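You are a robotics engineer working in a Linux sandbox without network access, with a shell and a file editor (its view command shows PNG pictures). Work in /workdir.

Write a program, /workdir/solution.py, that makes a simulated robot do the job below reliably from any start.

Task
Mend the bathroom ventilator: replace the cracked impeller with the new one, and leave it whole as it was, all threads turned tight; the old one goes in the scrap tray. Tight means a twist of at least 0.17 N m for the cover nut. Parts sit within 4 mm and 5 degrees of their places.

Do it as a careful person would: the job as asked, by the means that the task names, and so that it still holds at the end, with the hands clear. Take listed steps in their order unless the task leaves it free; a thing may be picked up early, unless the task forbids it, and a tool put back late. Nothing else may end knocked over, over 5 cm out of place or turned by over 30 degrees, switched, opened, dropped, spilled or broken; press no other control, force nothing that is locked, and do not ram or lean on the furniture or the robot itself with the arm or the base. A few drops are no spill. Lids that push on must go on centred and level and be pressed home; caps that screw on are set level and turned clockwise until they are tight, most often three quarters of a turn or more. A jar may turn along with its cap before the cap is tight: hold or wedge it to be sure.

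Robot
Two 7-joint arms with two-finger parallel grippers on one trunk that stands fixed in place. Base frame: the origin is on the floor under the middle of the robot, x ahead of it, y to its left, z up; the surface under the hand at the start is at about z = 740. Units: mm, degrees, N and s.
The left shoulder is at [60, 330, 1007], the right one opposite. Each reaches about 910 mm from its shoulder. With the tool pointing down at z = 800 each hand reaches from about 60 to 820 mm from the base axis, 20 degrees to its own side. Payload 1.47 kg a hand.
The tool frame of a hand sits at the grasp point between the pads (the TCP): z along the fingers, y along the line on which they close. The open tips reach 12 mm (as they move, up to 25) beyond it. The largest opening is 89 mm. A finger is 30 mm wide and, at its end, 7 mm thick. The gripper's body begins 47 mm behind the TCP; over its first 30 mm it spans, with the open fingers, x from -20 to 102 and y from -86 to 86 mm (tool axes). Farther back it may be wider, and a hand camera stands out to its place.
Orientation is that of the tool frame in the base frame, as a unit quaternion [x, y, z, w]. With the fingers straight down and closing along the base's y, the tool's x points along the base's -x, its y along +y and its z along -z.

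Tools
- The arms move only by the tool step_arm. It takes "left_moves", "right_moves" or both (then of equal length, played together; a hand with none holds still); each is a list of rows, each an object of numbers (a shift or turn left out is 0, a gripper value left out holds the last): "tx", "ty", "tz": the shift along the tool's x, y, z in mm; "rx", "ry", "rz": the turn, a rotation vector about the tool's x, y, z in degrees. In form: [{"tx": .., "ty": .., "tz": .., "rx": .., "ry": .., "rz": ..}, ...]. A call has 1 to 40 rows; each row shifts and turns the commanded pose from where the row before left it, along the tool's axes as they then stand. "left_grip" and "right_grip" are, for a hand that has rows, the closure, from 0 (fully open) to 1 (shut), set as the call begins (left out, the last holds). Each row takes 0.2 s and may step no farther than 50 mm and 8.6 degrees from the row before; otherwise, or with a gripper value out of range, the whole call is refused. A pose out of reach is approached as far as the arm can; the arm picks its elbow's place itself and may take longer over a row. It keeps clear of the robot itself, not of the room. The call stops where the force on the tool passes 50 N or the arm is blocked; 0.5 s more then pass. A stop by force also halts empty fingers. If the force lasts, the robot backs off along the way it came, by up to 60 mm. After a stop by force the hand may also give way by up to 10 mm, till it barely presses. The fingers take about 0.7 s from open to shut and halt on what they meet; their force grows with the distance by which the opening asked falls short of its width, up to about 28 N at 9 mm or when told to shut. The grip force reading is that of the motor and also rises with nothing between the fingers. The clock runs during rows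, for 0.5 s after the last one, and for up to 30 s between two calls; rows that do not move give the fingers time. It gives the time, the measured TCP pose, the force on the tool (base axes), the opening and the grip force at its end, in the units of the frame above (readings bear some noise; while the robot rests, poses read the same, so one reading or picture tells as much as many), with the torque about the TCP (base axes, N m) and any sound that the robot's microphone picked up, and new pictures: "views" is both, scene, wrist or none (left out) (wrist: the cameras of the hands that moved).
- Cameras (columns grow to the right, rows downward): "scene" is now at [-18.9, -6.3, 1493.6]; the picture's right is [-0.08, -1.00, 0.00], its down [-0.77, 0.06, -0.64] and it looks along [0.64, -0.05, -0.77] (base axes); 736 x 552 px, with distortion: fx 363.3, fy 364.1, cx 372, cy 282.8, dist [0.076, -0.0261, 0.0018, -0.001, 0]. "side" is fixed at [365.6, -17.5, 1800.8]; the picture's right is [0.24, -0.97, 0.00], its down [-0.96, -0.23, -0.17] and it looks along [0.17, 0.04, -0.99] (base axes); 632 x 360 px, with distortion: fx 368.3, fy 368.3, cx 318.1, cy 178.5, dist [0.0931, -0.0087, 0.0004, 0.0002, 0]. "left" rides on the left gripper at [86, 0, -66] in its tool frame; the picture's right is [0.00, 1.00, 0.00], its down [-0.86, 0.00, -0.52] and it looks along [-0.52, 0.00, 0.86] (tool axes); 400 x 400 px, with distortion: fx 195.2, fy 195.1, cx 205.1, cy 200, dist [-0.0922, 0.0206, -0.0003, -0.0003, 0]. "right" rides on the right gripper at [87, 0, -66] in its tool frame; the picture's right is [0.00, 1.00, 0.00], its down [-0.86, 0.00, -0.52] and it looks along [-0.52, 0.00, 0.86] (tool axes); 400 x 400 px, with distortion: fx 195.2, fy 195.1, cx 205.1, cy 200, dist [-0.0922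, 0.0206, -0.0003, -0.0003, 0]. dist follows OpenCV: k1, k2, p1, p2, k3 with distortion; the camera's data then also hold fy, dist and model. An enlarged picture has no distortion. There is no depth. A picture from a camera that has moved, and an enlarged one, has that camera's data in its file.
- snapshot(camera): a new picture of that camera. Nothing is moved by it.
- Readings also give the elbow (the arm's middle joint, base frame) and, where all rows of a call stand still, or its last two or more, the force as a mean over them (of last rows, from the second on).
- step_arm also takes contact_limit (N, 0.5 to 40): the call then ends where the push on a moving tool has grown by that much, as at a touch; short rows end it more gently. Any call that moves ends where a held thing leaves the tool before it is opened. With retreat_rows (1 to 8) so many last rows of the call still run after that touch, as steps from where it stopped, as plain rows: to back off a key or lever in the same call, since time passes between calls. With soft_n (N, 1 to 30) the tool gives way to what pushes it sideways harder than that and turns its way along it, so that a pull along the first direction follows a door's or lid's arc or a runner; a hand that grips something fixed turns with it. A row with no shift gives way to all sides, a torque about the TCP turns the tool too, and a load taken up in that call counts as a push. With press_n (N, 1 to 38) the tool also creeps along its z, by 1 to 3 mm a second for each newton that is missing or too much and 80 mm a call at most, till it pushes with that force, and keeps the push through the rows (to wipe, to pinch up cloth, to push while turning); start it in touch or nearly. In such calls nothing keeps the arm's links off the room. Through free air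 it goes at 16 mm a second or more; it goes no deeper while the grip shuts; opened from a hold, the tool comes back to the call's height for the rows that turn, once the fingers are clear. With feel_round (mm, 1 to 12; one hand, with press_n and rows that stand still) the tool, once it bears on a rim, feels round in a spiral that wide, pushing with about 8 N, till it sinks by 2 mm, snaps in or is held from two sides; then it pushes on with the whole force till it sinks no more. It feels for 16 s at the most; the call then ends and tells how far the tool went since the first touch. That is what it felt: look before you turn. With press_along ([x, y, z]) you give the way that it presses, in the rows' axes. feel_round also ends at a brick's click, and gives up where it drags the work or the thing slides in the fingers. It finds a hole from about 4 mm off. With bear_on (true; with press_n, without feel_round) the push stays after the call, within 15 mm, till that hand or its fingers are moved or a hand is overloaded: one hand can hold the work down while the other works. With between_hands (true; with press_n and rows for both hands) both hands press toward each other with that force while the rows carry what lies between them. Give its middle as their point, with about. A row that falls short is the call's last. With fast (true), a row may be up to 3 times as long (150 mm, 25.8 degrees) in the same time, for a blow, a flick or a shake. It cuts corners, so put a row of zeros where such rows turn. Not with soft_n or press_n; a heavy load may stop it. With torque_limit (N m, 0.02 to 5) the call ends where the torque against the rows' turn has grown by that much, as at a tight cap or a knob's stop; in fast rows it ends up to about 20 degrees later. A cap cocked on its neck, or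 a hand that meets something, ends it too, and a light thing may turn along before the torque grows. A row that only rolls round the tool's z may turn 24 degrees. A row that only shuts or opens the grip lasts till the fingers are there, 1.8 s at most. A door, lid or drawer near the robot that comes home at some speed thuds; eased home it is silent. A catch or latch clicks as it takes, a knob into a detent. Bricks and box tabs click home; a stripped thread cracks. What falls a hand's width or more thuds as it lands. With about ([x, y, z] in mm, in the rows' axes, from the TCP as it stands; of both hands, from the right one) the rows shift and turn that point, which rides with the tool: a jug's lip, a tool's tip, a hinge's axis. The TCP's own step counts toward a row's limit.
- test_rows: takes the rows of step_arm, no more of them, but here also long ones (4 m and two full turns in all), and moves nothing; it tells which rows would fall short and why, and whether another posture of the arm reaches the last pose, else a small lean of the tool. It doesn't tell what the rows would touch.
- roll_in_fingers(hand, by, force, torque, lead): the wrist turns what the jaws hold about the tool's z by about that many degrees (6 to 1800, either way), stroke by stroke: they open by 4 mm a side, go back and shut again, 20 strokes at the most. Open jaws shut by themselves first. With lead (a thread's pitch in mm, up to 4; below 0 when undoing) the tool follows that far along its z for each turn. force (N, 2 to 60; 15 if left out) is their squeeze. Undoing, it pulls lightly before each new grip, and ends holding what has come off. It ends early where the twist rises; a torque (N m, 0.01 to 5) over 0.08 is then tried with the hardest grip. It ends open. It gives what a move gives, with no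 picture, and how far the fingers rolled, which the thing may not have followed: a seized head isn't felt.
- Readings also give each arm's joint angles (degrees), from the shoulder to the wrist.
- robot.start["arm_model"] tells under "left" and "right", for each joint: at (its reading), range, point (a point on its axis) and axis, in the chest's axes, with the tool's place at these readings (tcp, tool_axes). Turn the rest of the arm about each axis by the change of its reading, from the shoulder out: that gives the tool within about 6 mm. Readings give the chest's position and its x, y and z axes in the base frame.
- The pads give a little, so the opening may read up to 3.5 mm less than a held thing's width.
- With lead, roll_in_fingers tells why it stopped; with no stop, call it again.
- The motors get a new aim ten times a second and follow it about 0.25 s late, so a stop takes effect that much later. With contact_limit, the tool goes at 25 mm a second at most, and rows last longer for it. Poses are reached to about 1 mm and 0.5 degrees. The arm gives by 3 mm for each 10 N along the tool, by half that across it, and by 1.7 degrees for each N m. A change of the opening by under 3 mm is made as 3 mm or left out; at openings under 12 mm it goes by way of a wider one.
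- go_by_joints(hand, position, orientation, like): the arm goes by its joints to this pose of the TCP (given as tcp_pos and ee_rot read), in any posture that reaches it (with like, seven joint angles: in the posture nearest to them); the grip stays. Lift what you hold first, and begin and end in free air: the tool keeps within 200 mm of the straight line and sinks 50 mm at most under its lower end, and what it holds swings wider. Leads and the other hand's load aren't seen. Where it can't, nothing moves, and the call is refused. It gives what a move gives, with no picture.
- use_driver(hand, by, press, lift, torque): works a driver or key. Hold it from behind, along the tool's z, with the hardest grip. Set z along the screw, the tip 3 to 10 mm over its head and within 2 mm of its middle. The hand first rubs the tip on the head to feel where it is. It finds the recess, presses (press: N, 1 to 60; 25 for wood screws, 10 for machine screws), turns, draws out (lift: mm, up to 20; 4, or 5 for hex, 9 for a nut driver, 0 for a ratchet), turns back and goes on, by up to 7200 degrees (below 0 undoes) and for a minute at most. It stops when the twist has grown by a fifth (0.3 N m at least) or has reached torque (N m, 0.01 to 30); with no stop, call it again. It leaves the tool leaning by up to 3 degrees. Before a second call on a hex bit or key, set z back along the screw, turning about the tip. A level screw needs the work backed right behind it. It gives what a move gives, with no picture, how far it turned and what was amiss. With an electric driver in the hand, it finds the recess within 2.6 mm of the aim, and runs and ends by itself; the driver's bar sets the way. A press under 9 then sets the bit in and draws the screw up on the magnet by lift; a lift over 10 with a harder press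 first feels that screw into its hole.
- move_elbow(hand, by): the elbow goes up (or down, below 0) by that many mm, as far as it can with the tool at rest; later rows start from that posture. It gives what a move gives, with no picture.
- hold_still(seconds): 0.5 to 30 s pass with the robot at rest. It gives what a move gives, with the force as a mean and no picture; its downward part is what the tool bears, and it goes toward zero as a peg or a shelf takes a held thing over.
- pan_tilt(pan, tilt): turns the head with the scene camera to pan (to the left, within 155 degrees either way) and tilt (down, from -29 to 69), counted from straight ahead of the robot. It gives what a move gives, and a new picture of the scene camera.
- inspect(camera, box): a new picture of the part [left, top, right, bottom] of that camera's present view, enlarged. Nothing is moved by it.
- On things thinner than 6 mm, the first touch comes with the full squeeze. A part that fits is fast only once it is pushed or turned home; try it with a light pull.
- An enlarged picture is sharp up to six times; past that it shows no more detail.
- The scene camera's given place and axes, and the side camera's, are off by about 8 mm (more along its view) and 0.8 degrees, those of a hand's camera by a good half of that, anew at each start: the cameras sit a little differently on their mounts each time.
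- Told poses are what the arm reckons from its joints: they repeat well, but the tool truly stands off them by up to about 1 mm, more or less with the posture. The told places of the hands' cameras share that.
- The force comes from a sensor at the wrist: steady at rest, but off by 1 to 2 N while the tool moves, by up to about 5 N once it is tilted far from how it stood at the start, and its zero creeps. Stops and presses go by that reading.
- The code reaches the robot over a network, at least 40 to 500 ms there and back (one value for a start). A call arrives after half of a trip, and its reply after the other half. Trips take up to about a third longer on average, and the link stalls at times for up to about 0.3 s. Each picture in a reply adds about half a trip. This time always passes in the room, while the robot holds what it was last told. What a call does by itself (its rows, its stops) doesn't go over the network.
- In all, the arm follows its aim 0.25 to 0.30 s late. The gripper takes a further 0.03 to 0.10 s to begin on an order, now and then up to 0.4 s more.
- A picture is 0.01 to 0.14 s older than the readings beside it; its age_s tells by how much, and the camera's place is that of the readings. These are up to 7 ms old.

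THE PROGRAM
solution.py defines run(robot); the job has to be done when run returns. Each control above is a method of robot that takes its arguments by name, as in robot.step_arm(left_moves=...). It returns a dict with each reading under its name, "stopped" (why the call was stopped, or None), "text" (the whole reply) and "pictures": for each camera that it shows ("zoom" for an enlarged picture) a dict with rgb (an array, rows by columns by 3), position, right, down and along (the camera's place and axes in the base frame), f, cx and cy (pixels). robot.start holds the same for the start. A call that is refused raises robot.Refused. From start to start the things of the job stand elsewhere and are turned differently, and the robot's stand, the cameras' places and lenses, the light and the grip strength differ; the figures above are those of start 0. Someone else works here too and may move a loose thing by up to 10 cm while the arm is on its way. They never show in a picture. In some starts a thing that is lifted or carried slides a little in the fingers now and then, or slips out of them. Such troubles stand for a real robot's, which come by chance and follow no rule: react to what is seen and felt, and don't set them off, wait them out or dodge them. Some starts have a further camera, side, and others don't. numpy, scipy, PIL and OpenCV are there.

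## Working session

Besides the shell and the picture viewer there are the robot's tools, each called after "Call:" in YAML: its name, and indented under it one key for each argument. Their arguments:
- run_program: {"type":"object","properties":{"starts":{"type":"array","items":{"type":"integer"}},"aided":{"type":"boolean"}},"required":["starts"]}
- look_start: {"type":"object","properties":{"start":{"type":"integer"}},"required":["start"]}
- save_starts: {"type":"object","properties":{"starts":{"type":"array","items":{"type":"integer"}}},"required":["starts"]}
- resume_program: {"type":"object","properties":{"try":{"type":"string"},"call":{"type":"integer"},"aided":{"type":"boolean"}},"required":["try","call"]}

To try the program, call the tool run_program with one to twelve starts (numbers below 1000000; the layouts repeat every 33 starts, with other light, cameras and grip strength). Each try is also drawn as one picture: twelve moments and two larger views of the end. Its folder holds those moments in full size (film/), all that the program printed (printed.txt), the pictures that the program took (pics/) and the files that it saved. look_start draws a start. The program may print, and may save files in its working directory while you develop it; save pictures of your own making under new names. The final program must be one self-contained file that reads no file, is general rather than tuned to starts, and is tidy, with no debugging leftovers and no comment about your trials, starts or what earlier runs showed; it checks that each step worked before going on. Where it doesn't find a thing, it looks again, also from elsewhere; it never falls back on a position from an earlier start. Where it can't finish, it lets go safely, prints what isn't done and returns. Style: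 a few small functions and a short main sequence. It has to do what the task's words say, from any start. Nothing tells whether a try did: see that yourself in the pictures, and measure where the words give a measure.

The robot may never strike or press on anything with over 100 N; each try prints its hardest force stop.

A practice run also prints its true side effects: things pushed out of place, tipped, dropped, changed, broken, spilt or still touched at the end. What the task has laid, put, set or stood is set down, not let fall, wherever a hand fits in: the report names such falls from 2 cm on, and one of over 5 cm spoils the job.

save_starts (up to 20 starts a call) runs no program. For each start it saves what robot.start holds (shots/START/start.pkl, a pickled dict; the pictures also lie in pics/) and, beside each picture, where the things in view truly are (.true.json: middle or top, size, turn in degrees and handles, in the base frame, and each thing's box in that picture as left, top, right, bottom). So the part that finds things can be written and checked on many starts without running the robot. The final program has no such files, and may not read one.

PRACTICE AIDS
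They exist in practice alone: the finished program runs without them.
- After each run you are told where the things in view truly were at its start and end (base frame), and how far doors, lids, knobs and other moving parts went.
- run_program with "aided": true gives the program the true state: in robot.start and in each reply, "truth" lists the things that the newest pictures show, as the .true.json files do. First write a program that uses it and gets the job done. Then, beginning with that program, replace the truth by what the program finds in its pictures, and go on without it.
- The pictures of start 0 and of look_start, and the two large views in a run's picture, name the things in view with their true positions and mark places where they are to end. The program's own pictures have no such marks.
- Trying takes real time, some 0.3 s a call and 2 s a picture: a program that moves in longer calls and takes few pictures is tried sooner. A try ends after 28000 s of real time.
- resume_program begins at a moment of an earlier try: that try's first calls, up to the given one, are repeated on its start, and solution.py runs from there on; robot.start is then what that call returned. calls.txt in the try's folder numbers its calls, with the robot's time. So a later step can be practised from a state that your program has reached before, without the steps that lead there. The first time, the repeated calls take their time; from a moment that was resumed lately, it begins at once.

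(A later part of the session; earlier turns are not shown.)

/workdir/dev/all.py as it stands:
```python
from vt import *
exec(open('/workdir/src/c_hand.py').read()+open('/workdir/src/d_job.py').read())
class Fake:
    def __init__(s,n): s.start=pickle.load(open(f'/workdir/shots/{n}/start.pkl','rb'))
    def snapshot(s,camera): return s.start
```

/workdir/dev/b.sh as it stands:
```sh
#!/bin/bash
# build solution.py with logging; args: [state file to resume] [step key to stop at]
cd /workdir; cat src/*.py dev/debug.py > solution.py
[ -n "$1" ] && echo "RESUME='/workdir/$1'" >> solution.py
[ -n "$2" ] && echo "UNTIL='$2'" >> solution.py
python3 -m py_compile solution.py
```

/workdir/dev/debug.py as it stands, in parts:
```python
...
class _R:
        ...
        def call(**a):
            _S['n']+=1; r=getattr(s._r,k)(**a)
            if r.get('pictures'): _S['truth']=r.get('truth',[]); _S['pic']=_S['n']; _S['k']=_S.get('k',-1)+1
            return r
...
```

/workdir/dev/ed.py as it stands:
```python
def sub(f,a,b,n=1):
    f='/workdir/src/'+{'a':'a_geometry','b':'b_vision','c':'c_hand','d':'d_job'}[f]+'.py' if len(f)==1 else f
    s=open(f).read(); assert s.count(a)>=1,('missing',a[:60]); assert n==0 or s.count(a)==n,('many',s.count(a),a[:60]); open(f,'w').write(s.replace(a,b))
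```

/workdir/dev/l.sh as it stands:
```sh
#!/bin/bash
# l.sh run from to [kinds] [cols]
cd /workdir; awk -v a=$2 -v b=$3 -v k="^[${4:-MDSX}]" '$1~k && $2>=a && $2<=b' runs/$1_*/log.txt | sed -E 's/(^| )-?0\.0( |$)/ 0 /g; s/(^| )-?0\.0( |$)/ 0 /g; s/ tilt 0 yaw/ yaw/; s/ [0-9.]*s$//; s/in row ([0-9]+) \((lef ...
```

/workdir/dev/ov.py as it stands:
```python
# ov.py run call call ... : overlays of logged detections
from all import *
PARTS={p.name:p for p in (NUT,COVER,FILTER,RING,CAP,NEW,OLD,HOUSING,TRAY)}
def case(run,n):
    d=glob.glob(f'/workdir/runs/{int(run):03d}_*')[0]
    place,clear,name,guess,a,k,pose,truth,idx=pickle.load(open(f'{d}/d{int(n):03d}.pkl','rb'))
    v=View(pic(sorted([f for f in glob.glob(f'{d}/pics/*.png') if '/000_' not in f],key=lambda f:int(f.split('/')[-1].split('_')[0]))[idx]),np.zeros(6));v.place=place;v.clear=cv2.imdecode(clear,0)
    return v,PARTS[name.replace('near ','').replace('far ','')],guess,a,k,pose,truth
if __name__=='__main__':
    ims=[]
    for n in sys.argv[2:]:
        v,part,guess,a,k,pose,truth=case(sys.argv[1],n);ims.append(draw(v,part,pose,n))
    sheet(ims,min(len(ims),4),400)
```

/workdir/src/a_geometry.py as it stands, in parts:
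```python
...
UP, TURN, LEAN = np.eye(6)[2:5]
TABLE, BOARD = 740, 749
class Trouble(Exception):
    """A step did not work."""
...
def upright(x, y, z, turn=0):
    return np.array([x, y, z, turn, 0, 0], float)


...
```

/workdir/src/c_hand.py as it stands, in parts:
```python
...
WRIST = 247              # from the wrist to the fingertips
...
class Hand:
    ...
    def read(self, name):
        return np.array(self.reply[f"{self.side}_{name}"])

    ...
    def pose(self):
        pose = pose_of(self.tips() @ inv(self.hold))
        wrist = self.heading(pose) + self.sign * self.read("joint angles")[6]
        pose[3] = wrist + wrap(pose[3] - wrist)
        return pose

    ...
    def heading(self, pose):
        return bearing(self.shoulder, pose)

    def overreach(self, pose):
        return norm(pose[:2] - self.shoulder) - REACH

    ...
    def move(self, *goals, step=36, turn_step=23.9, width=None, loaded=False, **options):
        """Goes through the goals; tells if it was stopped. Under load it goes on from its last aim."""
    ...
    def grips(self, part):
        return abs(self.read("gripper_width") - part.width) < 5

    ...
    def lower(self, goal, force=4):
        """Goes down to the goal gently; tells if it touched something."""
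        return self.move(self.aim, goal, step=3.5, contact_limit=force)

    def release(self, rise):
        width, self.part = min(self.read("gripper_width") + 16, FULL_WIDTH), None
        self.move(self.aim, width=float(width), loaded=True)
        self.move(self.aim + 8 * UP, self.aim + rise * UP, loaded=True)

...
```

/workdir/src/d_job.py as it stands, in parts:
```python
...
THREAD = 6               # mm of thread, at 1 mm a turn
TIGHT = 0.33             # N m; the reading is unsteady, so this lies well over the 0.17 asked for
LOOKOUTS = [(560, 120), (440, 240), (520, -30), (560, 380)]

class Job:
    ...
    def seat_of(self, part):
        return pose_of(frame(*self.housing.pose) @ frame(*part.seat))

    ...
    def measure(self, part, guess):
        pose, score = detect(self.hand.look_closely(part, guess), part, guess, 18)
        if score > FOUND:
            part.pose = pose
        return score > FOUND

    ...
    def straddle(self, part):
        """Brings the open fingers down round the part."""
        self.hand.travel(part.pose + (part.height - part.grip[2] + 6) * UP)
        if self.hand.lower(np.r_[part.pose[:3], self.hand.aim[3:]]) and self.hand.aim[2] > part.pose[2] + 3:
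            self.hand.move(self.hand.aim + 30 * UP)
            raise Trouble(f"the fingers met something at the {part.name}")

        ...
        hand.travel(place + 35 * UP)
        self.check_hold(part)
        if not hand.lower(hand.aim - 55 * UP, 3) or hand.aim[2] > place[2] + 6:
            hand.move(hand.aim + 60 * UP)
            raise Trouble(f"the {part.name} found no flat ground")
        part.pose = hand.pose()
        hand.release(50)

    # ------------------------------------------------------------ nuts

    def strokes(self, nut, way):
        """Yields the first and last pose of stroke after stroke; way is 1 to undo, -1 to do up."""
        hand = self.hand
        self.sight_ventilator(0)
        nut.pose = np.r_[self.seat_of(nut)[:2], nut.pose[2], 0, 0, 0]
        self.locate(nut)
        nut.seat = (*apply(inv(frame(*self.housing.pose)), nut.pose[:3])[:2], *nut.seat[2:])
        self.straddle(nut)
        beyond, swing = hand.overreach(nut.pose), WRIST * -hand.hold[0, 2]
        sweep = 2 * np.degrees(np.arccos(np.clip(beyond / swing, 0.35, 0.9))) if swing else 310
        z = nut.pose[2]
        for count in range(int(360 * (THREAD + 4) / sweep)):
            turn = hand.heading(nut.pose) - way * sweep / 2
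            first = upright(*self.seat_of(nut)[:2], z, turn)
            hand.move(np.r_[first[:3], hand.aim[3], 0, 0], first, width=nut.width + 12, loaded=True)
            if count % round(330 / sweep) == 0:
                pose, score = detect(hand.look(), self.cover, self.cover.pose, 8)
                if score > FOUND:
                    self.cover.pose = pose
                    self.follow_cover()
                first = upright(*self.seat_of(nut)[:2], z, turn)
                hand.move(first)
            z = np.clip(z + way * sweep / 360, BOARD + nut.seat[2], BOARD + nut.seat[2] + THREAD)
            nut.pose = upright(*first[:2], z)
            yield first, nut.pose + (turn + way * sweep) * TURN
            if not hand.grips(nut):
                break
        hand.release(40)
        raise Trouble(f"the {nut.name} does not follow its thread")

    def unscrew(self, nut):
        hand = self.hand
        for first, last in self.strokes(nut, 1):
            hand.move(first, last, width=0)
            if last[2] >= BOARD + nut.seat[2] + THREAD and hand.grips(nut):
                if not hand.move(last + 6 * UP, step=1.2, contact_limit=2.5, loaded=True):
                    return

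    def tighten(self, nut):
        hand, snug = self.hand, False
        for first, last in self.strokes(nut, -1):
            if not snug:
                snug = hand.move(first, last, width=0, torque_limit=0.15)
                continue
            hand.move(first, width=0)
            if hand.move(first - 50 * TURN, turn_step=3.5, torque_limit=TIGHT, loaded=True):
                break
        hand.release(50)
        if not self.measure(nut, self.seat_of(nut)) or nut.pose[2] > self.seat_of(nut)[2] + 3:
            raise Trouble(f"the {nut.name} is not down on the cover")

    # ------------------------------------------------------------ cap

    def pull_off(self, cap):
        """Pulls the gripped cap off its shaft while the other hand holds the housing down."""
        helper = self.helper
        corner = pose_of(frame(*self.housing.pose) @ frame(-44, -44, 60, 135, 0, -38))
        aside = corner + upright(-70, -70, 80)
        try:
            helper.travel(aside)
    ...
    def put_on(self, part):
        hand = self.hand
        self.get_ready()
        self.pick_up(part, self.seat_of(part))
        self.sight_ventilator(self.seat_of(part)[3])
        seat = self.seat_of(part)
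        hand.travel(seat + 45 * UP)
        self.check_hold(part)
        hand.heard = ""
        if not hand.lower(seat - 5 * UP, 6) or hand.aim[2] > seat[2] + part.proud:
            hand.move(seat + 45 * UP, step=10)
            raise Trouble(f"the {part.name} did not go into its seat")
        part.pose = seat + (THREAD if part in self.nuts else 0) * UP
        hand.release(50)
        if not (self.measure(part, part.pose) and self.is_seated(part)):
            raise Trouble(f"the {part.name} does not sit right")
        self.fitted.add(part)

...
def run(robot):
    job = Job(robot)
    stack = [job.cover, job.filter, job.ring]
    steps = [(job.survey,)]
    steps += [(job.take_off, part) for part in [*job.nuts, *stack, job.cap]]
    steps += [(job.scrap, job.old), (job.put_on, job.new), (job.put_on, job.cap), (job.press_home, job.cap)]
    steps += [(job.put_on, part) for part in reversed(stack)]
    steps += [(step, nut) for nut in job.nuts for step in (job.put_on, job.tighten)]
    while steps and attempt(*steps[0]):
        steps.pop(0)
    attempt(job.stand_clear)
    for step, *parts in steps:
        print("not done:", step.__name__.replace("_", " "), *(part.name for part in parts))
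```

```bash
cd /workdir/dev && cat > e1.py <<'E'
from ed import *
s=open('/workdir/src/d_job.py').read()
a=s.index("        nut.seat = (*apply");b=s.index("    # ------------------------------------------------------------ cap")
s=s[:a]+'''        self.straddle(nut)
        beyond, swing = hand.overreach(nut.pose), WRIST * -hand.hold[0, 2]
        sweep = 2 * np.degrees(np.arccos(np.clip(beyond / swing, 0.35, 0.9))) if swing else 310
        turn, bottom = hand.heading(nut.pose) - way * sweep / 2, BOARD + nut.seat[2]
        for _ in range(int(360 * (THREAD + 2) / sweep) + 5):
            first = upright(*nut.pose[:3], turn)
            hand.move(np.r_[first[:3], hand.aim[3], 0, 0], first, width=nut.width + 12, loaded=True)
            hand.move(first, width=0)
            if not hand.grips(nut):
                break
            nut.pose[2] = np.clip(nut.pose[2] + way * sweep / 360, bottom, bottom + THREAD)
            yield upright(*nut.pose[:3], turn + way * sweep)
        hand.release(40)
        raise Trouble(f"the {nut.name} does not follow its thread")

    def unscrew(self, nut):
        hand = self.hand
        for end in self.strokes(nut, 1):
            hand.move(end, loaded=True)
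            if end[2] >= BOARD + nut.seat[2] + THREAD:
                if not hand.move(end + 6 * UP, step=1.2, contact_limit=2.5, loaded=True):
                    return

    def tighten(self, nut):
        """Runs the nut down till it is snug, then twists it as hard as the grip allows."""
        hand, torques = self.hand, []
        for end in self.strokes(nut, -1):
            if torques:
                if hand.move(hand.aim - 30 * TURN, turn_step=3.5, torque_limit=torques.pop(), loaded=True):
                    break
            elif hand.move(end, torque_limit=SNUG, loaded=True):
                torques = list(TIGHT)
        hand.release(50)
        if not self.measure(nut, nut.pose) or nut.pose[2] > self.seat_of(nut)[2] + 3:
            raise Trouble(f"the {nut.name} is not down on the cover")

'''+s[b:]
open('/workdir/src/d_job.py','w').write(s)
sub('d','''TIGHT = 0.33             # N m; the reading is unsteady, so this lies well over the 0.17 asked for
''','''SNUG, TIGHT = 0.15, (0.2, 0.25, 0.3, 0.36)   # N m
''')
sub('d','''        hand.heard = ""
        if not hand.lower(seat - 5 * UP, 6) or hand.aim[2] > seat[2] + part.proud:
            hand.move(seat + 45 * UP, step=10)
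            raise Trouble(f"the {part.name} did not go into its seat")
''','''        hand.heard = ""
        self.feel_into(part, seat)
''')
sub('d','''    # ------------------------------------------------------------ nuts
''','''    def feel_into(self, part, seat):
        """Lowers the part into its seat; while it stands on a rim, tries spots on a spiral."""
        hand = self.hand
        for count in range(16):
            spot = seat + 1.1 * count ** 0.5 * upright(np.cos(2.4 * count), np.sin(2.4 * count), 0)
            if count:
                hand.move(spot + (hand.aim[2] + 4 - spot[2]) * UP)
            if hand.lower(spot - 5 * UP, 6) and hand.aim[2] < seat[2] + part.proud:
                return
        hand.move(seat + 45 * UP, step=10)
        raise Trouble(f"the {part.name} did not go into its seat")

    # ------------------------------------------------------------ nuts
''')
sub('d',"for nut in job.nuts for step in (job.put_on, job.tighten)]","for step in (job.put_on, job.tighten) for nut in job.nuts]")
E
python3 e1.py && ./b.sh
```

```text
(no output)
```

Call:
run_program:
  starts: [13,5]
  aided: true

```text
start 13: the program ran to its end; ended at 1217 s after 549 calls; force stops 0; side effects: none; picture: runs/018_start13/film.png
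truly, at the start (base frame, mm): new impeller middle [520.0, -37.0, 762.0], turned -104.0 degrees; inlet ring middle [695.0, 90.0, 814.0], turned -90.0 degrees; dust filter middle [695.0, 90.0, 829.0], turned -90.0 degrees; louvred cover middle [695.0, 90.0, 836.0], turned -90.0 degrees; cover nut middle [636.0, 149.0, 855.0], turned -90.0 degrees; cover nut middle [754.0, 31.0, 855.0], turned -90.0 degrees; scrap top [605.0, -250.0, 753.0], turned -90.0 degrees; letter box lock of flat 7 middle [462.0, -510.0, 990.0], turned to 0.0 degrees (shut 0.0, open 90.0); letter flap of flat 8 middle [292.0, -496.0, 1040.0], turned to -0.0 degrees (shut 0.0, open 80.0); letter box lock of flat 5 middle [462.0, -510.0, 1115.0], turned to 0.0 degrees (shut 0.0, open 90.0); letter box door of flat 8 middle [292.0, -496.0, 1007.0], turned to 0.0 degrees (shut 0.0, open 88.0); letter flap of flat 7 middle [562.0, -496.0, 1040.0], turned to -0.0 degrees (shut 0.0, open 80.0); letter box door of flat 7 middle [562.0, -496.0, 1007.0], turned to 0.0 degrees (shut 0.0, open 88.0); letter box door of flat 6 middle [292.0, -496.0, 1132.0], turned to 0.0 degrees (shut 0.0, open 88.0); letter box door of flat 5 middle [562.0, -496.0, 1132.0], turned to 0.0 degrees (shut 0.0, open 88.0); scrap tray middle [605.0, -250.0, 762.0], turned -90.0 degrees
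truly, at the end (base frame, mm): new impeller middle [691.0, 88.0, 784.0], turned 83.0 degrees; inlet ring middle [691.0, 88.0, 814.0], turned -89.0 degrees; dust filter middle [693.0, 89.0, 829.0], turned -91.0 degrees; louvred cover middle [692.0, 88.0, 836.0], turned -90.0 degrees; cover nut middle [633.0, 148.0, 855.0], turned 12.0 degrees; cover nut middle [750.0, 29.0, 855.0], turned -103.0 degrees; cracked impeller middle [608.0, -251.0, 766.0], turned 177.0 degrees; scrap top [605.0, -250.0, 753.0], turned -90.0 degrees; letter box door of flat 8 middle [292.0, -496.0, 1007.0], turned to 0.0 degrees (shut 0.0, open 88.0); letter flap of flat 8 middle [292.0, -496.0, 1040.0], turned to -0.0 degrees (shut 0.0, open 80.0); letter box door of flat 6 middle [292.0, -496.0, 1132.0], turned to 0.0 degrees (shut 0.0, open 88.0); letter box lock of flat 7 middle [462.0, -510.0, 990.0], turned to 0.0 degrees (shut 0.0, open 90.0); letter box lock of flat 8 middle [192.0, -510.0, 990.0], turned to 0.0 degrees (shut 0.0, open 90.0); letter box lock of flat 5 middle [462.0, -510.0, 1115.0], turned to 0.0 degrees (shut 0.0, open 90.0); letter box door of flat 7 middle [562.0, -496.0, 1007.0], turned to 0.0 degrees (shut 0.0, open 88.0); letter flap of flat 7 middle [562.0, -496.0, 1040.0], turned to -0.0 degrees (shut 0.0, open 80.0)
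truly, parts that move: letter box lock of flat 7 turns from 0 (shut) to 90 (open) degrees: 0 at the start, 0 to 0 on the way, 0 at the end; letter flap of flat 8 turns from 0 (shut) to 80 (open) degrees: -0 at the start, -0 to -0 on the way, -0 at the end; letter box lock of flat 5 turns from 0 (shut) to 90 (open) degrees: 0 at the start, 0 to 0 on the way, 0 at the end; letter box door of flat 8 turns from 0 (shut) to 88 (open) degrees: 0 at the start, 0 to 0 on the way, 0 at the end; letter flap of flat 7 turns from 0 (shut) to 80 (open) degrees: -0 at the start, -0 to -0 on the way, -0 at the end; letter box door of flat 7 turns from 0 (shut) to 88 (open) degrees: 0 at the start, 0 to 0 on the way, 0 at the end; letter box door of flat 6 turns from 0 (shut) to 88 (open) degrees: 0 at the start, 0 to 0 on the way, 0 at the end; letter box door of flat 5 turns from 0 (shut) to 88 (open) degrees: 0 at the start, 0 to 0 on the way, 0 at the end
put_on: the near cover nut did not go into its seat

start 5: the program ran to its end; ended at 1141 s after 548 calls; force stops 0; side effects: none; picture: runs/018_start5/film.png
truly, at the start (base frame, mm): new impeller middle [493.0, 111.0, 761.0], turned 119.0 degrees; inlet ring middle [695.0, 140.0, 814.0], turned -90.0 degrees; dust filter middle [695.0, 140.0, 829.0], turned -90.0 degrees; louvred cover middle [695.0, 140.0, 836.0], turned -90.0 degrees; cover nut middle [636.0, 199.0, 855.0], turned -90.0 degrees; cover nut middle [754.0, 81.0, 855.0], turned -90.0 degrees; scrap top [605.0, -200.0, 753.0], turned -90.0 degrees; scrap tray middle [605.0, -200.0, 762.0], turned -90.0 degrees; letter box lock of flat 7 middle [462.0, -460.0, 990.0], turned to 0.0 degrees (shut 0.0, open 90.0); letter box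 lock of flat 5 middle [462.0, -460.0, 1115.0], turned to 0.0 degrees (shut 0.0, open 90.0); letter flap of flat 7 middle [562.0, -446.0, 1040.0], turned to -0.0 degrees (shut 0.0, open 80.0); letter box door of flat 7 middle [562.0, -446.0, 1007.0], turned to 0.0 degrees (shut 0.0, open 88.0); letter box door of flat 5 middle [562.0, -446.0, 1132.0], turned to 0.0 degrees (shut 0.0, open 88.0); letter flap of flat 8 middle [292.0, -446.0, 1040.0], turned to -0.0 degrees (shut 0.0, open 80.0); letter box door of flat 8 middle [292.0, -446.0, 1007.0], turned to 0.0 degrees (shut 0.0, open 88.0); letter flap of flat 5 middle [562.0, -446.0, 1165.0], turned to -0.0 degrees (shut 0.0, open 80.0)
truly, at the end (base frame, mm): new impeller middle [709.0, 149.0, 784.0], turned 101.0 degrees; inlet ring middle [709.0, 150.0, 814.0], turned -103.0 degrees; dust filter middle [709.0, 148.0, 829.0], turned -106.0 degrees; louvred cover middle [709.0, 149.0, 836.0], turned -107.0 degrees; cover nut middle [669.0, 223.0, 855.0], turned 52.0 degrees; cover nut middle [749.0, 77.0, 855.0], turned -46.0 degrees; cracked impeller middle [607.0, -200.0, 766.0], turned -180.0 degrees; scrap top [605.0, -200.0, 753.0], turned -90.0 degrees; letter box door of flat 8 middle [292.0, -446.0, 1007.0], turned to 0.0 degrees (shut 0.0, open 88.0); letter flap of flat 8 middle [292.0, -446.0, 1040.0], turned to -0.0 degrees (shut 0.0, open 80.0); letter box door of flat 6 middle [292.0, -446.0, 1132.0], turned to 0.0 degrees (shut 0.0, open 88.0); letter flap of flat 6 middle [292.0, -446.0, 1165.0], turned to -0.0 degrees (shut 0.0, open 80.0); letter box lock of flat 8 middle [192.0, -460.0, 990.0], turned to 0.0 degrees (shut 0.0, open 90.0); letter box lock of flat 5 middle [462.0, -460.0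, 1115.0], turned to 0.0 degrees (shut 0.0, open 90.0); letter box lock of flat 6 middle [192.0, -460.0, 1115.0], turned to 0.0 degrees (shut 0.0, open 90.0); letter box door of flat 7 middle [562.0, -446.0, 1007.0], turned to 0.0 degrees (shut 0.0, open 88.0)
truly, parts that move: letter box lock of flat 7 turns from 0 (shut) to 90 (open) degrees: 0 at the start, 0 to 0 on the way, 0 at the end; letter box lock of flat 5 turns from 0 (shut) to 90 (open) degrees: 0 at the start, 0 to 0 on the way, 0 at the end; letter flap of flat 7 turns from 0 (shut) to 80 (open) degrees: -0 at the start, -0 to -0 on the way, -0 at the end; letter box door of flat 7 turns from 0 (shut) to 88 (open) degrees: 0 at the start, 0 to 0 on the way, 0 at the end; letter box door of flat 5 turns from 0 (shut) to 88 (open) degrees: 0 at the start, 0 to 0 on the way, 0 at the end; letter flap of flat 8 turns from 0 (shut) to 80 (open) degrees: -0 at the start, -0 to -0 on the way, -0 at the end; letter box door of flat 8 turns from 0 (shut) to 88 (open) degrees: 0 at the start, 0 to 0 on the way, 0 at the end; letter flap of flat 5 turns from 0 (shut) to 80 (open) degrees: -0 at the start, -0 to -0 on the way, -0 at the end
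take_off: the near cover nut does not follow its thread
take_off: there is no room for the inlet ring
put_on: the inlet ring does not sit right
```

```bash
cd /workdir && sed -i 's#runs/\$1_\*/log.txt#runs/$1*/log.txt#' dev/l.sh && sed -i 's/| cut -c1/| sed -E "${Q:-s\/\\|q [-0-9 ]+\/\/}" | cut -c1/' dev/l.sh && sed -i "s#d=glob.glob(f'/workdir/runs/{int(run):03d}_\*')\[0\]#d=glob.glob(f'/workdir/runs/{run}*')[0]#" dev/ov.py; dev/l.sh 018_start13 0 600 SXC; dev/l.sh 018_start5 0 600 SXC
```

```text
S 0 survey [] real 0
S 15 take_off ['near cover nut'] real 33
S 61 take_off ['far cover nut'] real 214
S 141 take_off ['cover'] real 572
S 158 take_off ['dust filter'] real 607
S 177 take_off ['inlet ring'] real 641
S 194 take_off ['spinner cap'] real 671
S 218 scrap ['cracked impeller'] real 732
S 240 put_on ['new impeller'] real 770
S 258 put_on ['spinner cap'] real 801
S 274 press_home ['spinner cap'] real 825
S 281 put_on ['inlet ring'] real 836
S 299 put_on ['dust filter'] real 866
S 315 put_on ['cover'] real 892
S 331 put_on ['near cover nut'] real 916
X 375 the near cover nut did not go into its seat
S 402 put_on ['far cover nut'] real 1047
S 426 tighten ['near cover nut'] real 1093
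S 459 tighten ['far cover nut'] real 1212
S 546 stand_clear [] real 1640
S 0 survey [] real 0
C 2.61 -2.23 1.17 -0.07 0.05 -0.06 695.04 140.16 809.00 -89.91 0.00 0.00
S 15 take_off ['near cover nut'] real 40
X 75 the near cover nut does not follow its thread
S 95 take_off ['far cover nut'] real 323
S 163 take_off ['cover'] real 637
S 180 take_off ['dust filter'] real 668
S 197 take_off ['inlet ring'] real 691
X 199 there is no room for the inlet ring
S 216 take_off ['spinner cap'] real 720
S 240 scrap ['cracked impeller'] real 772
S 262 put_on ['new impeller'] real 805
S 280 put_on ['spinner cap'] real 833
S 296 press_home ['spinner cap'] real 857
S 302 put_on ['inlet ring'] real 865
X 320 the inlet ring does not sit right
S 336 put_on ['dust filter'] real 909
S 352 put_on ['cover'] real 929
S 368 put_on ['near cover nut'] real 950
S 392 put_on ['far cover nut'] real 985
S 416 tighten ['near cover nut'] real 1019
S 464 tighten ['far cover nut'] real 1158
S 545 stand_clear [] real 1525
```

```bash
cd /workdir && dev/l.sh 018_start13 324 352 MD 170; echo ...; dev/l.sh 018_start13 376 426 D 170;  dev/l.sh 018_start13 394 402 M 120; dev/l.sh 018_start13 414 426 M 120
```

```text
D 324 housing 0.95 694.2 90.1 749.1 1.0 -0.7 0 |d -0.2 0.2 0.1 0.2 -0.7 0 |free -0.2 0 0 0 -0.3 0 |true 694 84 807 yaw -89.0 err 0.5 6.1 -27.9
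M 325 728 l put_on/travel @ 695.5 90.8 854.5 -89.2 -0.1 -0.6 |e 0.6 0.7 0.4 -0.2 |F 0.7 0.5 -0.7 |T 0.01 |w 33.9 
D 326 cover 0.84 695.0 91.3 854.5 -89.3 -0.1 -0.6 |d -0.5 0.5 0 -0.1 0 0 |free 0 -0.2 0.2 0 0.2 0.1 |true 695 91 881 tilt 1 yaw -89.0 err 0.3 0.3 0.5
M 327 730 l put_on/check_hold @ 695.1 90.3 853.8 -88.8 -0.1 -0.6 |e 0.2 0.1 -0.3 0.2 |F 0.3 0.4 -0.8 |T 0.01 |w 33.9 
M 328 734 l feel_into/lower @ 694.5 89.6 810.0 -88.9 -0.2 -0.5 |e -0.4 -0.6 5.9 0.1 |F 0.6 0.3 -0.2 |T 0.00 |w 33.9 r16 force   
M 329 736 l put_on/release @ 694.7 89.7 810.1 -88.9 -0.2 -0.4 |e 0.2 0.1 0.1 0 |F 0.5 0.4 0.1 |T 0.01 |w 49.9 
M 330 737 l put_on/release @ 693.1 91.0 858.9 -88.9 -0.2 -0.8 |e -1.4 1.4 -1.1 0 |F -0.1 0.2 -0.7 |T 0.00 |w 49.9 
D 331 cover 0.93 695.2 89.1 809.5 -89.1 0.2 0.2 |d 0.3 -1.0 0.4 -0.1 0.2 0.9 |free 0 0 0 0 0 0 |true 695 89 836 yaw -89.0 err 0.1 0.2 0.5
M 332 741 l locate/travel @ 544.1 281.8 798.3 0 0 -0.2 |e 1.0 -0.2 -0.7 -0.2 |F 0.5 -0.4 0.4 |T 0.02 |w 41.0 
D 333 near cover nut 0.65 543.8 282.7 749.0 0.2 0 0 |d 0.7 0.7 0 0 0 0 |free -0.7 -0.4 -0.3 0 -1.8 -1.7 |true 544 283 757 yaw 21.0 err -0.2 -0.3 0
M 334 743 l straddle/travel @ 544.3 283.1 768.7 0.6 0.2 0.2 |e 0.5 0.4 0.2 0.3 |F 0.1 0 0.2 |T 0.02 |w 41.0 
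M 335 745 l straddle/lower @ 543.2 281.9 749.7 0 -0.3 -0.3 |e -0.6 -0.8 0.7 -0.2 |F -0.1 0.2 0.6 |T 0.01 |w 41.0 
M 336 747 l pick_up/grasp @ 544.0 283.0 749.7 0.1 0.1 0.3 |e 0.2 0.3 0.7 -0.1 |F -1.9 0.2 2.6 |T 0.02 |w 25.0 
M 337 749 l pick_up/lift @ 544.3 282.7 774.3 0 0.2 0.2 |e 0.5 0 0.3 -0.2 |F 0.1 0.3 -0.4 |T 0.01 |w 25.0 
M 338 751 l pick_up/lift @ 543.2 283.0 884.4 0.5 0 0.1 |e -0.6 0.3 0.4 0.2 |F 0 0.6 -0.5 |T 0.01 |w 25.0 
M 339 753 l sight/travel @ 640.6 88.2 899.1 1.0 0 -0.3 |e 0.4 0.1 0.1 0.1 |F 0.2 0.8 -0.3 |T 0.02 |w 25.0 
D 340 cover 0.97 695.5 89.1 809.5 -89.2 0.2 0.2 |d 0.3 0 0 -0.1 0 0 |free 0 0 0 0 -0.4 0 |true 695 89 836 yaw -89.0 err 0.4 0.2 0.5
M 341 755 l put_on/travel @ 635.2 146.7 892.7 0.9 0.1 -0.1 |e -0.4 -0.7 0.5 0.1 |F -0.2 0.3 -0.5 |T 0.01 |w 25.0 
D 342 near cover nut 0.70 632.5 146.4 890.0 0.9 -1.6 -0.9 |d -2.7 -0.4 -2.7 0 -1.7 -0.8 |free 0 0 0 0 0 0 |true 635 147 900 yaw 22.0 err -2.3 -0.5 -2.0
M 343 756 l put_on/check_hold @ 636.0 147.9 891.7 0.6 0.4 0 |e 0.4 0.5 -0.5 -0.2 |F 0.2 -0.1 -0.1 |T 0.02 |w 25.0 
M 344 760 l feel_into/lower @ 636.2 147.8 863.2 0.6 0.3 0 |e 0.7 0.4 21.0 -0.2 |F -0.2 0.3 0.5 |T 0.01 |w 25.0 r12 force   
M 345 761 l put_on/feel_into @ 634.4 148.0 866.8 1.3 -0.3 -0.4 |e -0.3 -0.2 -0.4 0.5 |F 0.2 0.1 -0.2 |T 0.01 |w 25.0 
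M 346 763 l feel_into/lower @ 635.2 148.5 862.7 0.6 0.3 0 |e 0.5 0.3 20.5 -0.2 |F 0.2 0.4 0.1 |T 0.01 |w 25.0 r4 force  w 
M 347 764 l put_on/feel_into @ 634.4 146.3 867.1 0.6 0.1 0 |e -1.3 0.4 0.4 -0.2 |F 0.2 0.1 -0.4 |T 0.00 |w 25.0 
M 348 766 l feel_into/lower @ 636.1 145.3 862.6 0.7 0.3 -0.4 |e 0.4 -0.5 20.4 -0.1 |F 0.1 -0.1 0.1 |T 0.01 |w 25.0 r5 force  w 
M 349 767 l put_on/feel_into @ 636.7 148.8 866.5 1.2 0.2 0 |e -0.1 -0.1 -0.1 0.4 |F 0.2 0.7 -0.3 |T 0.01 |w 25.0 
M 350 769 l feel_into/lower @ 637.8 148.6 862.4 0.6 0.3 -0.4 |e 1.1 -0.3 20.2 -0.2 |F -0.2 0.1 0.9 |T 0.01 |w 25.0 r5 force  w 
M 351 770 l put_on/feel_into @ 632.0 147.8 866.2 0.7 0.3 0 |e -1.4 0.7 -0.2 -0.1 |F 0 0.3 -0.4 |T 0.01 |w 25.0 
M 352 772 l feel_into/lower @ 634.4 146.4 862.4 1.2 0.3 0 |e 1.0 -0.6 20.2 0.4 |F -0.1 0.4 0.3 |T 0.01 |w 25.0 r5 force  w 
...
D 377 cover 0.96 695.5 89.1 809.5 -89.0 0.2 0.2 |d 0 -0.1 0 0.2 0 0 |free 0 0 -0.3 -0.1 -0.4 0 |true 695 89 836 yaw -89.0 err 0.4 0.1 0.5
D 379 near cover nut 0.62 634.3 147.6 893.1 1.2 -6.0 1.7 |d -0.7 0.2 1.9 0 -6.3 2.0 |free 0 0 0 0 0 -0.1 |true 638 148 902 tilt 4 yaw 24.0 err -2.9 -0.6 -0.9
D 402 near cover nut 0.62 633.9 147.7 853.2 1.0 0.2 -0.2 |d -1.5 0.5 0 0 0 0 |free -0.4 0.3 0.3 0 -2.3 1.3 |true 634 148 861 yaw 28.0 err -0.1 -0.3 0.2
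D 404 far cover nut 0.64 609.6 281.8 749.0 0.1 0 0 |d 0.3 0.4 0 0 0 0 |free 0.3 -0.1 1.8 0 -0.9 -0.3 |true 609 282 757 yaw -38.0 err 0.6 -0.2 0
D 411 cover 0.95 695.0 89.7 809.5 -89.2 0.2 0.2 |d -0.5 0.6 0 -0.2 0 0 |free 0.1 0 -0.1 0 -0.2 0 |true 694 90 836 yaw -89.0 err 0.9 -0.2 0.5
D 413 far cover nut 0.56 753.2 30.3 892.0 0.5 0 -0.2 |d -1.0 -0.6 0 0 0 0 |free 0.2 0.6 0 0 0.9 2.0 |true 754 31 901 tilt 1 yaw -37.0 err -0.8 -0.6 -1.0
D 426 far cover nut 0.60 753.3 31.2 853.9 0.8 0.2 -0.2 |d -1.3 -0.4 0 0 0 0 |free 0.2 0.1 1.7 0 -1.2 0.2 |true 753 32 861 yaw -36.0 err 0.3 -0.8 0.9
M 394 833 l put_on/feel_into @ 633.1 144.9 866.8 1.4 0 -0.3 |e -0.9 0.3 0.1 0.5 |F 0.1 -0.2 -0.3 |T 0.01 |w 25.0 
M 395 835 l feel_into/lower @ 634.9 144.5 862.9 0.9 0.3 -0.4 |e 0.9 0 20.8 -0.1 |F 0.3 0.3 0.7 |T 0.01 |w 25.0 r6 force 
M 396 836 l put_on/feel_into @ 637.8 148.6 867.0 1.0 0.3 0.1 |e -0.5 0.3 0.1 0 |F 0.2 -0.1 -0.4 |T 0.01 |w 25.0 
M 397 838 l feel_into/lower @ 638.9 148.1 862.6 1.0 0.5 -0.2 |e 0.7 -0.2 20.5 0 |F 0.4 0 0.6 |T 0.01 |w 25.0 r6 force  w
M 398 839 l put_on/feel_into @ 631.9 148.0 866.6 1.0 -0.1 -0.2 |e -0.4 -0.5 0 0 |F 0.5 0.4 -0.4 |T 0.00 |w 25.0 
M 399 842 l feel_into/lower @ 632.0 147.8 850.6 1.0 -0.1 -0.2 |e -0.3 -0.7 8.4 0 |F 0.6 -0.9 0.5 |T -0.01 |w 25.0 r8 for
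M 400 843 l put_on/release @ 631.8 148.7 850.7 1.0 -0.1 -0.2 |e -0.2 0.9 0.1 0 |F 0.1 -0.1 0.1 |T 0.01 |w 41.3 
M 401 844 l put_on/release @ 631.7 148.8 901.1 1.0 0 -0.3 |e -0.2 1.0 0.5 0 |F 0.5 0.1 0.1 |T 0.01 |w 41.3 
M 414 863 l put_on/check_hold @ 753.9 31.8 893.2 0.5 0.3 -0.2 |e -0.7 0.2 0.3 -0.2 |F 0 0.3 -0.2 |T -0.01 |w 24.2 
M 415 867 l feel_into/lower @ 755.6 31.0 865.0 1.1 0.3 -0.3 |e 1.0 -0.6 22.2 0.3 |F -0.2 0.3 0.9 |T 0.01 |w 24.2 r13 for
M 416 868 l put_on/feel_into @ 752.6 32.4 868.1 0.5 0.2 -0.3 |e -1.2 0.1 -0.9 -0.2 |F 0 0.5 -0.2 |T -0.02 |w 24.2 
M 417 870 l feel_into/lower @ 754.6 32.7 864.9 0.6 0.2 0.2 |e 0.8 0.4 22.0 -0.1 |F 0.9 0.1 0.8 |T 0.01 |w 24.2 r6 force 
M 418 871 l put_on/feel_into @ 754.2 30.3 868.6 1.1 -0.2 -0.3 |e -0.5 0.3 -0.4 0.3 |F 0.3 0.4 -0.5 |T -0.02 |w 24.2 
M 419 872 l feel_into/lower @ 754.8 30.0 864.9 0.5 0.2 -0.3 |e 0 0 22.0 -0.2 |F 0.2 0.2 0.4 |T -0.02 |w 24.2 r4 force  w
M 420 874 l put_on/feel_into @ 756.1 33.2 869.1 0.6 0.2 0.2 |e 0.3 0.1 0.2 -0.1 |F 0.2 0 -0.7 |T 0.00 |w 24.2 
M 421 876 l feel_into/lower @ 756.5 32.7 864.9 1.1 0.5 -0.4 |e 0.7 -0.4 22.0 0.3 |F -0.6 0.1 0.6 |T 0.00 |w 24.2 r6 forc
M 422 877 l put_on/feel_into @ 751.6 31.3 868.8 0.5 0 0.1 |e -0.8 0.1 -0.1 -0.3 |F 0.1 0 -0.4 |T 0.01 |w 24.2 
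M 423 879 l feel_into/lower @ 752.5 31.0 853.0 1.1 0.6 -0.3 |e 0.1 -0.2 10.1 0.3 |F 0.1 0.5 0.5 |T -0.02 |w 24.2 r9 forc
M 424 881 l put_on/release @ 752.4 31.0 852.9 1.1 0.6 -0.3 |e -0.1 0 -0.1 0 |F 0 0.2 0.1 |T 0.00 |w 40.2 
M 425 882 l put_on/release @ 753.0 31.5 902.2 1.1 0.5 -0.2 |e 0.4 0.6 -0.8 0 |F 0.1 0.5 -0.1 |T -0.02 |w 40.2 
```

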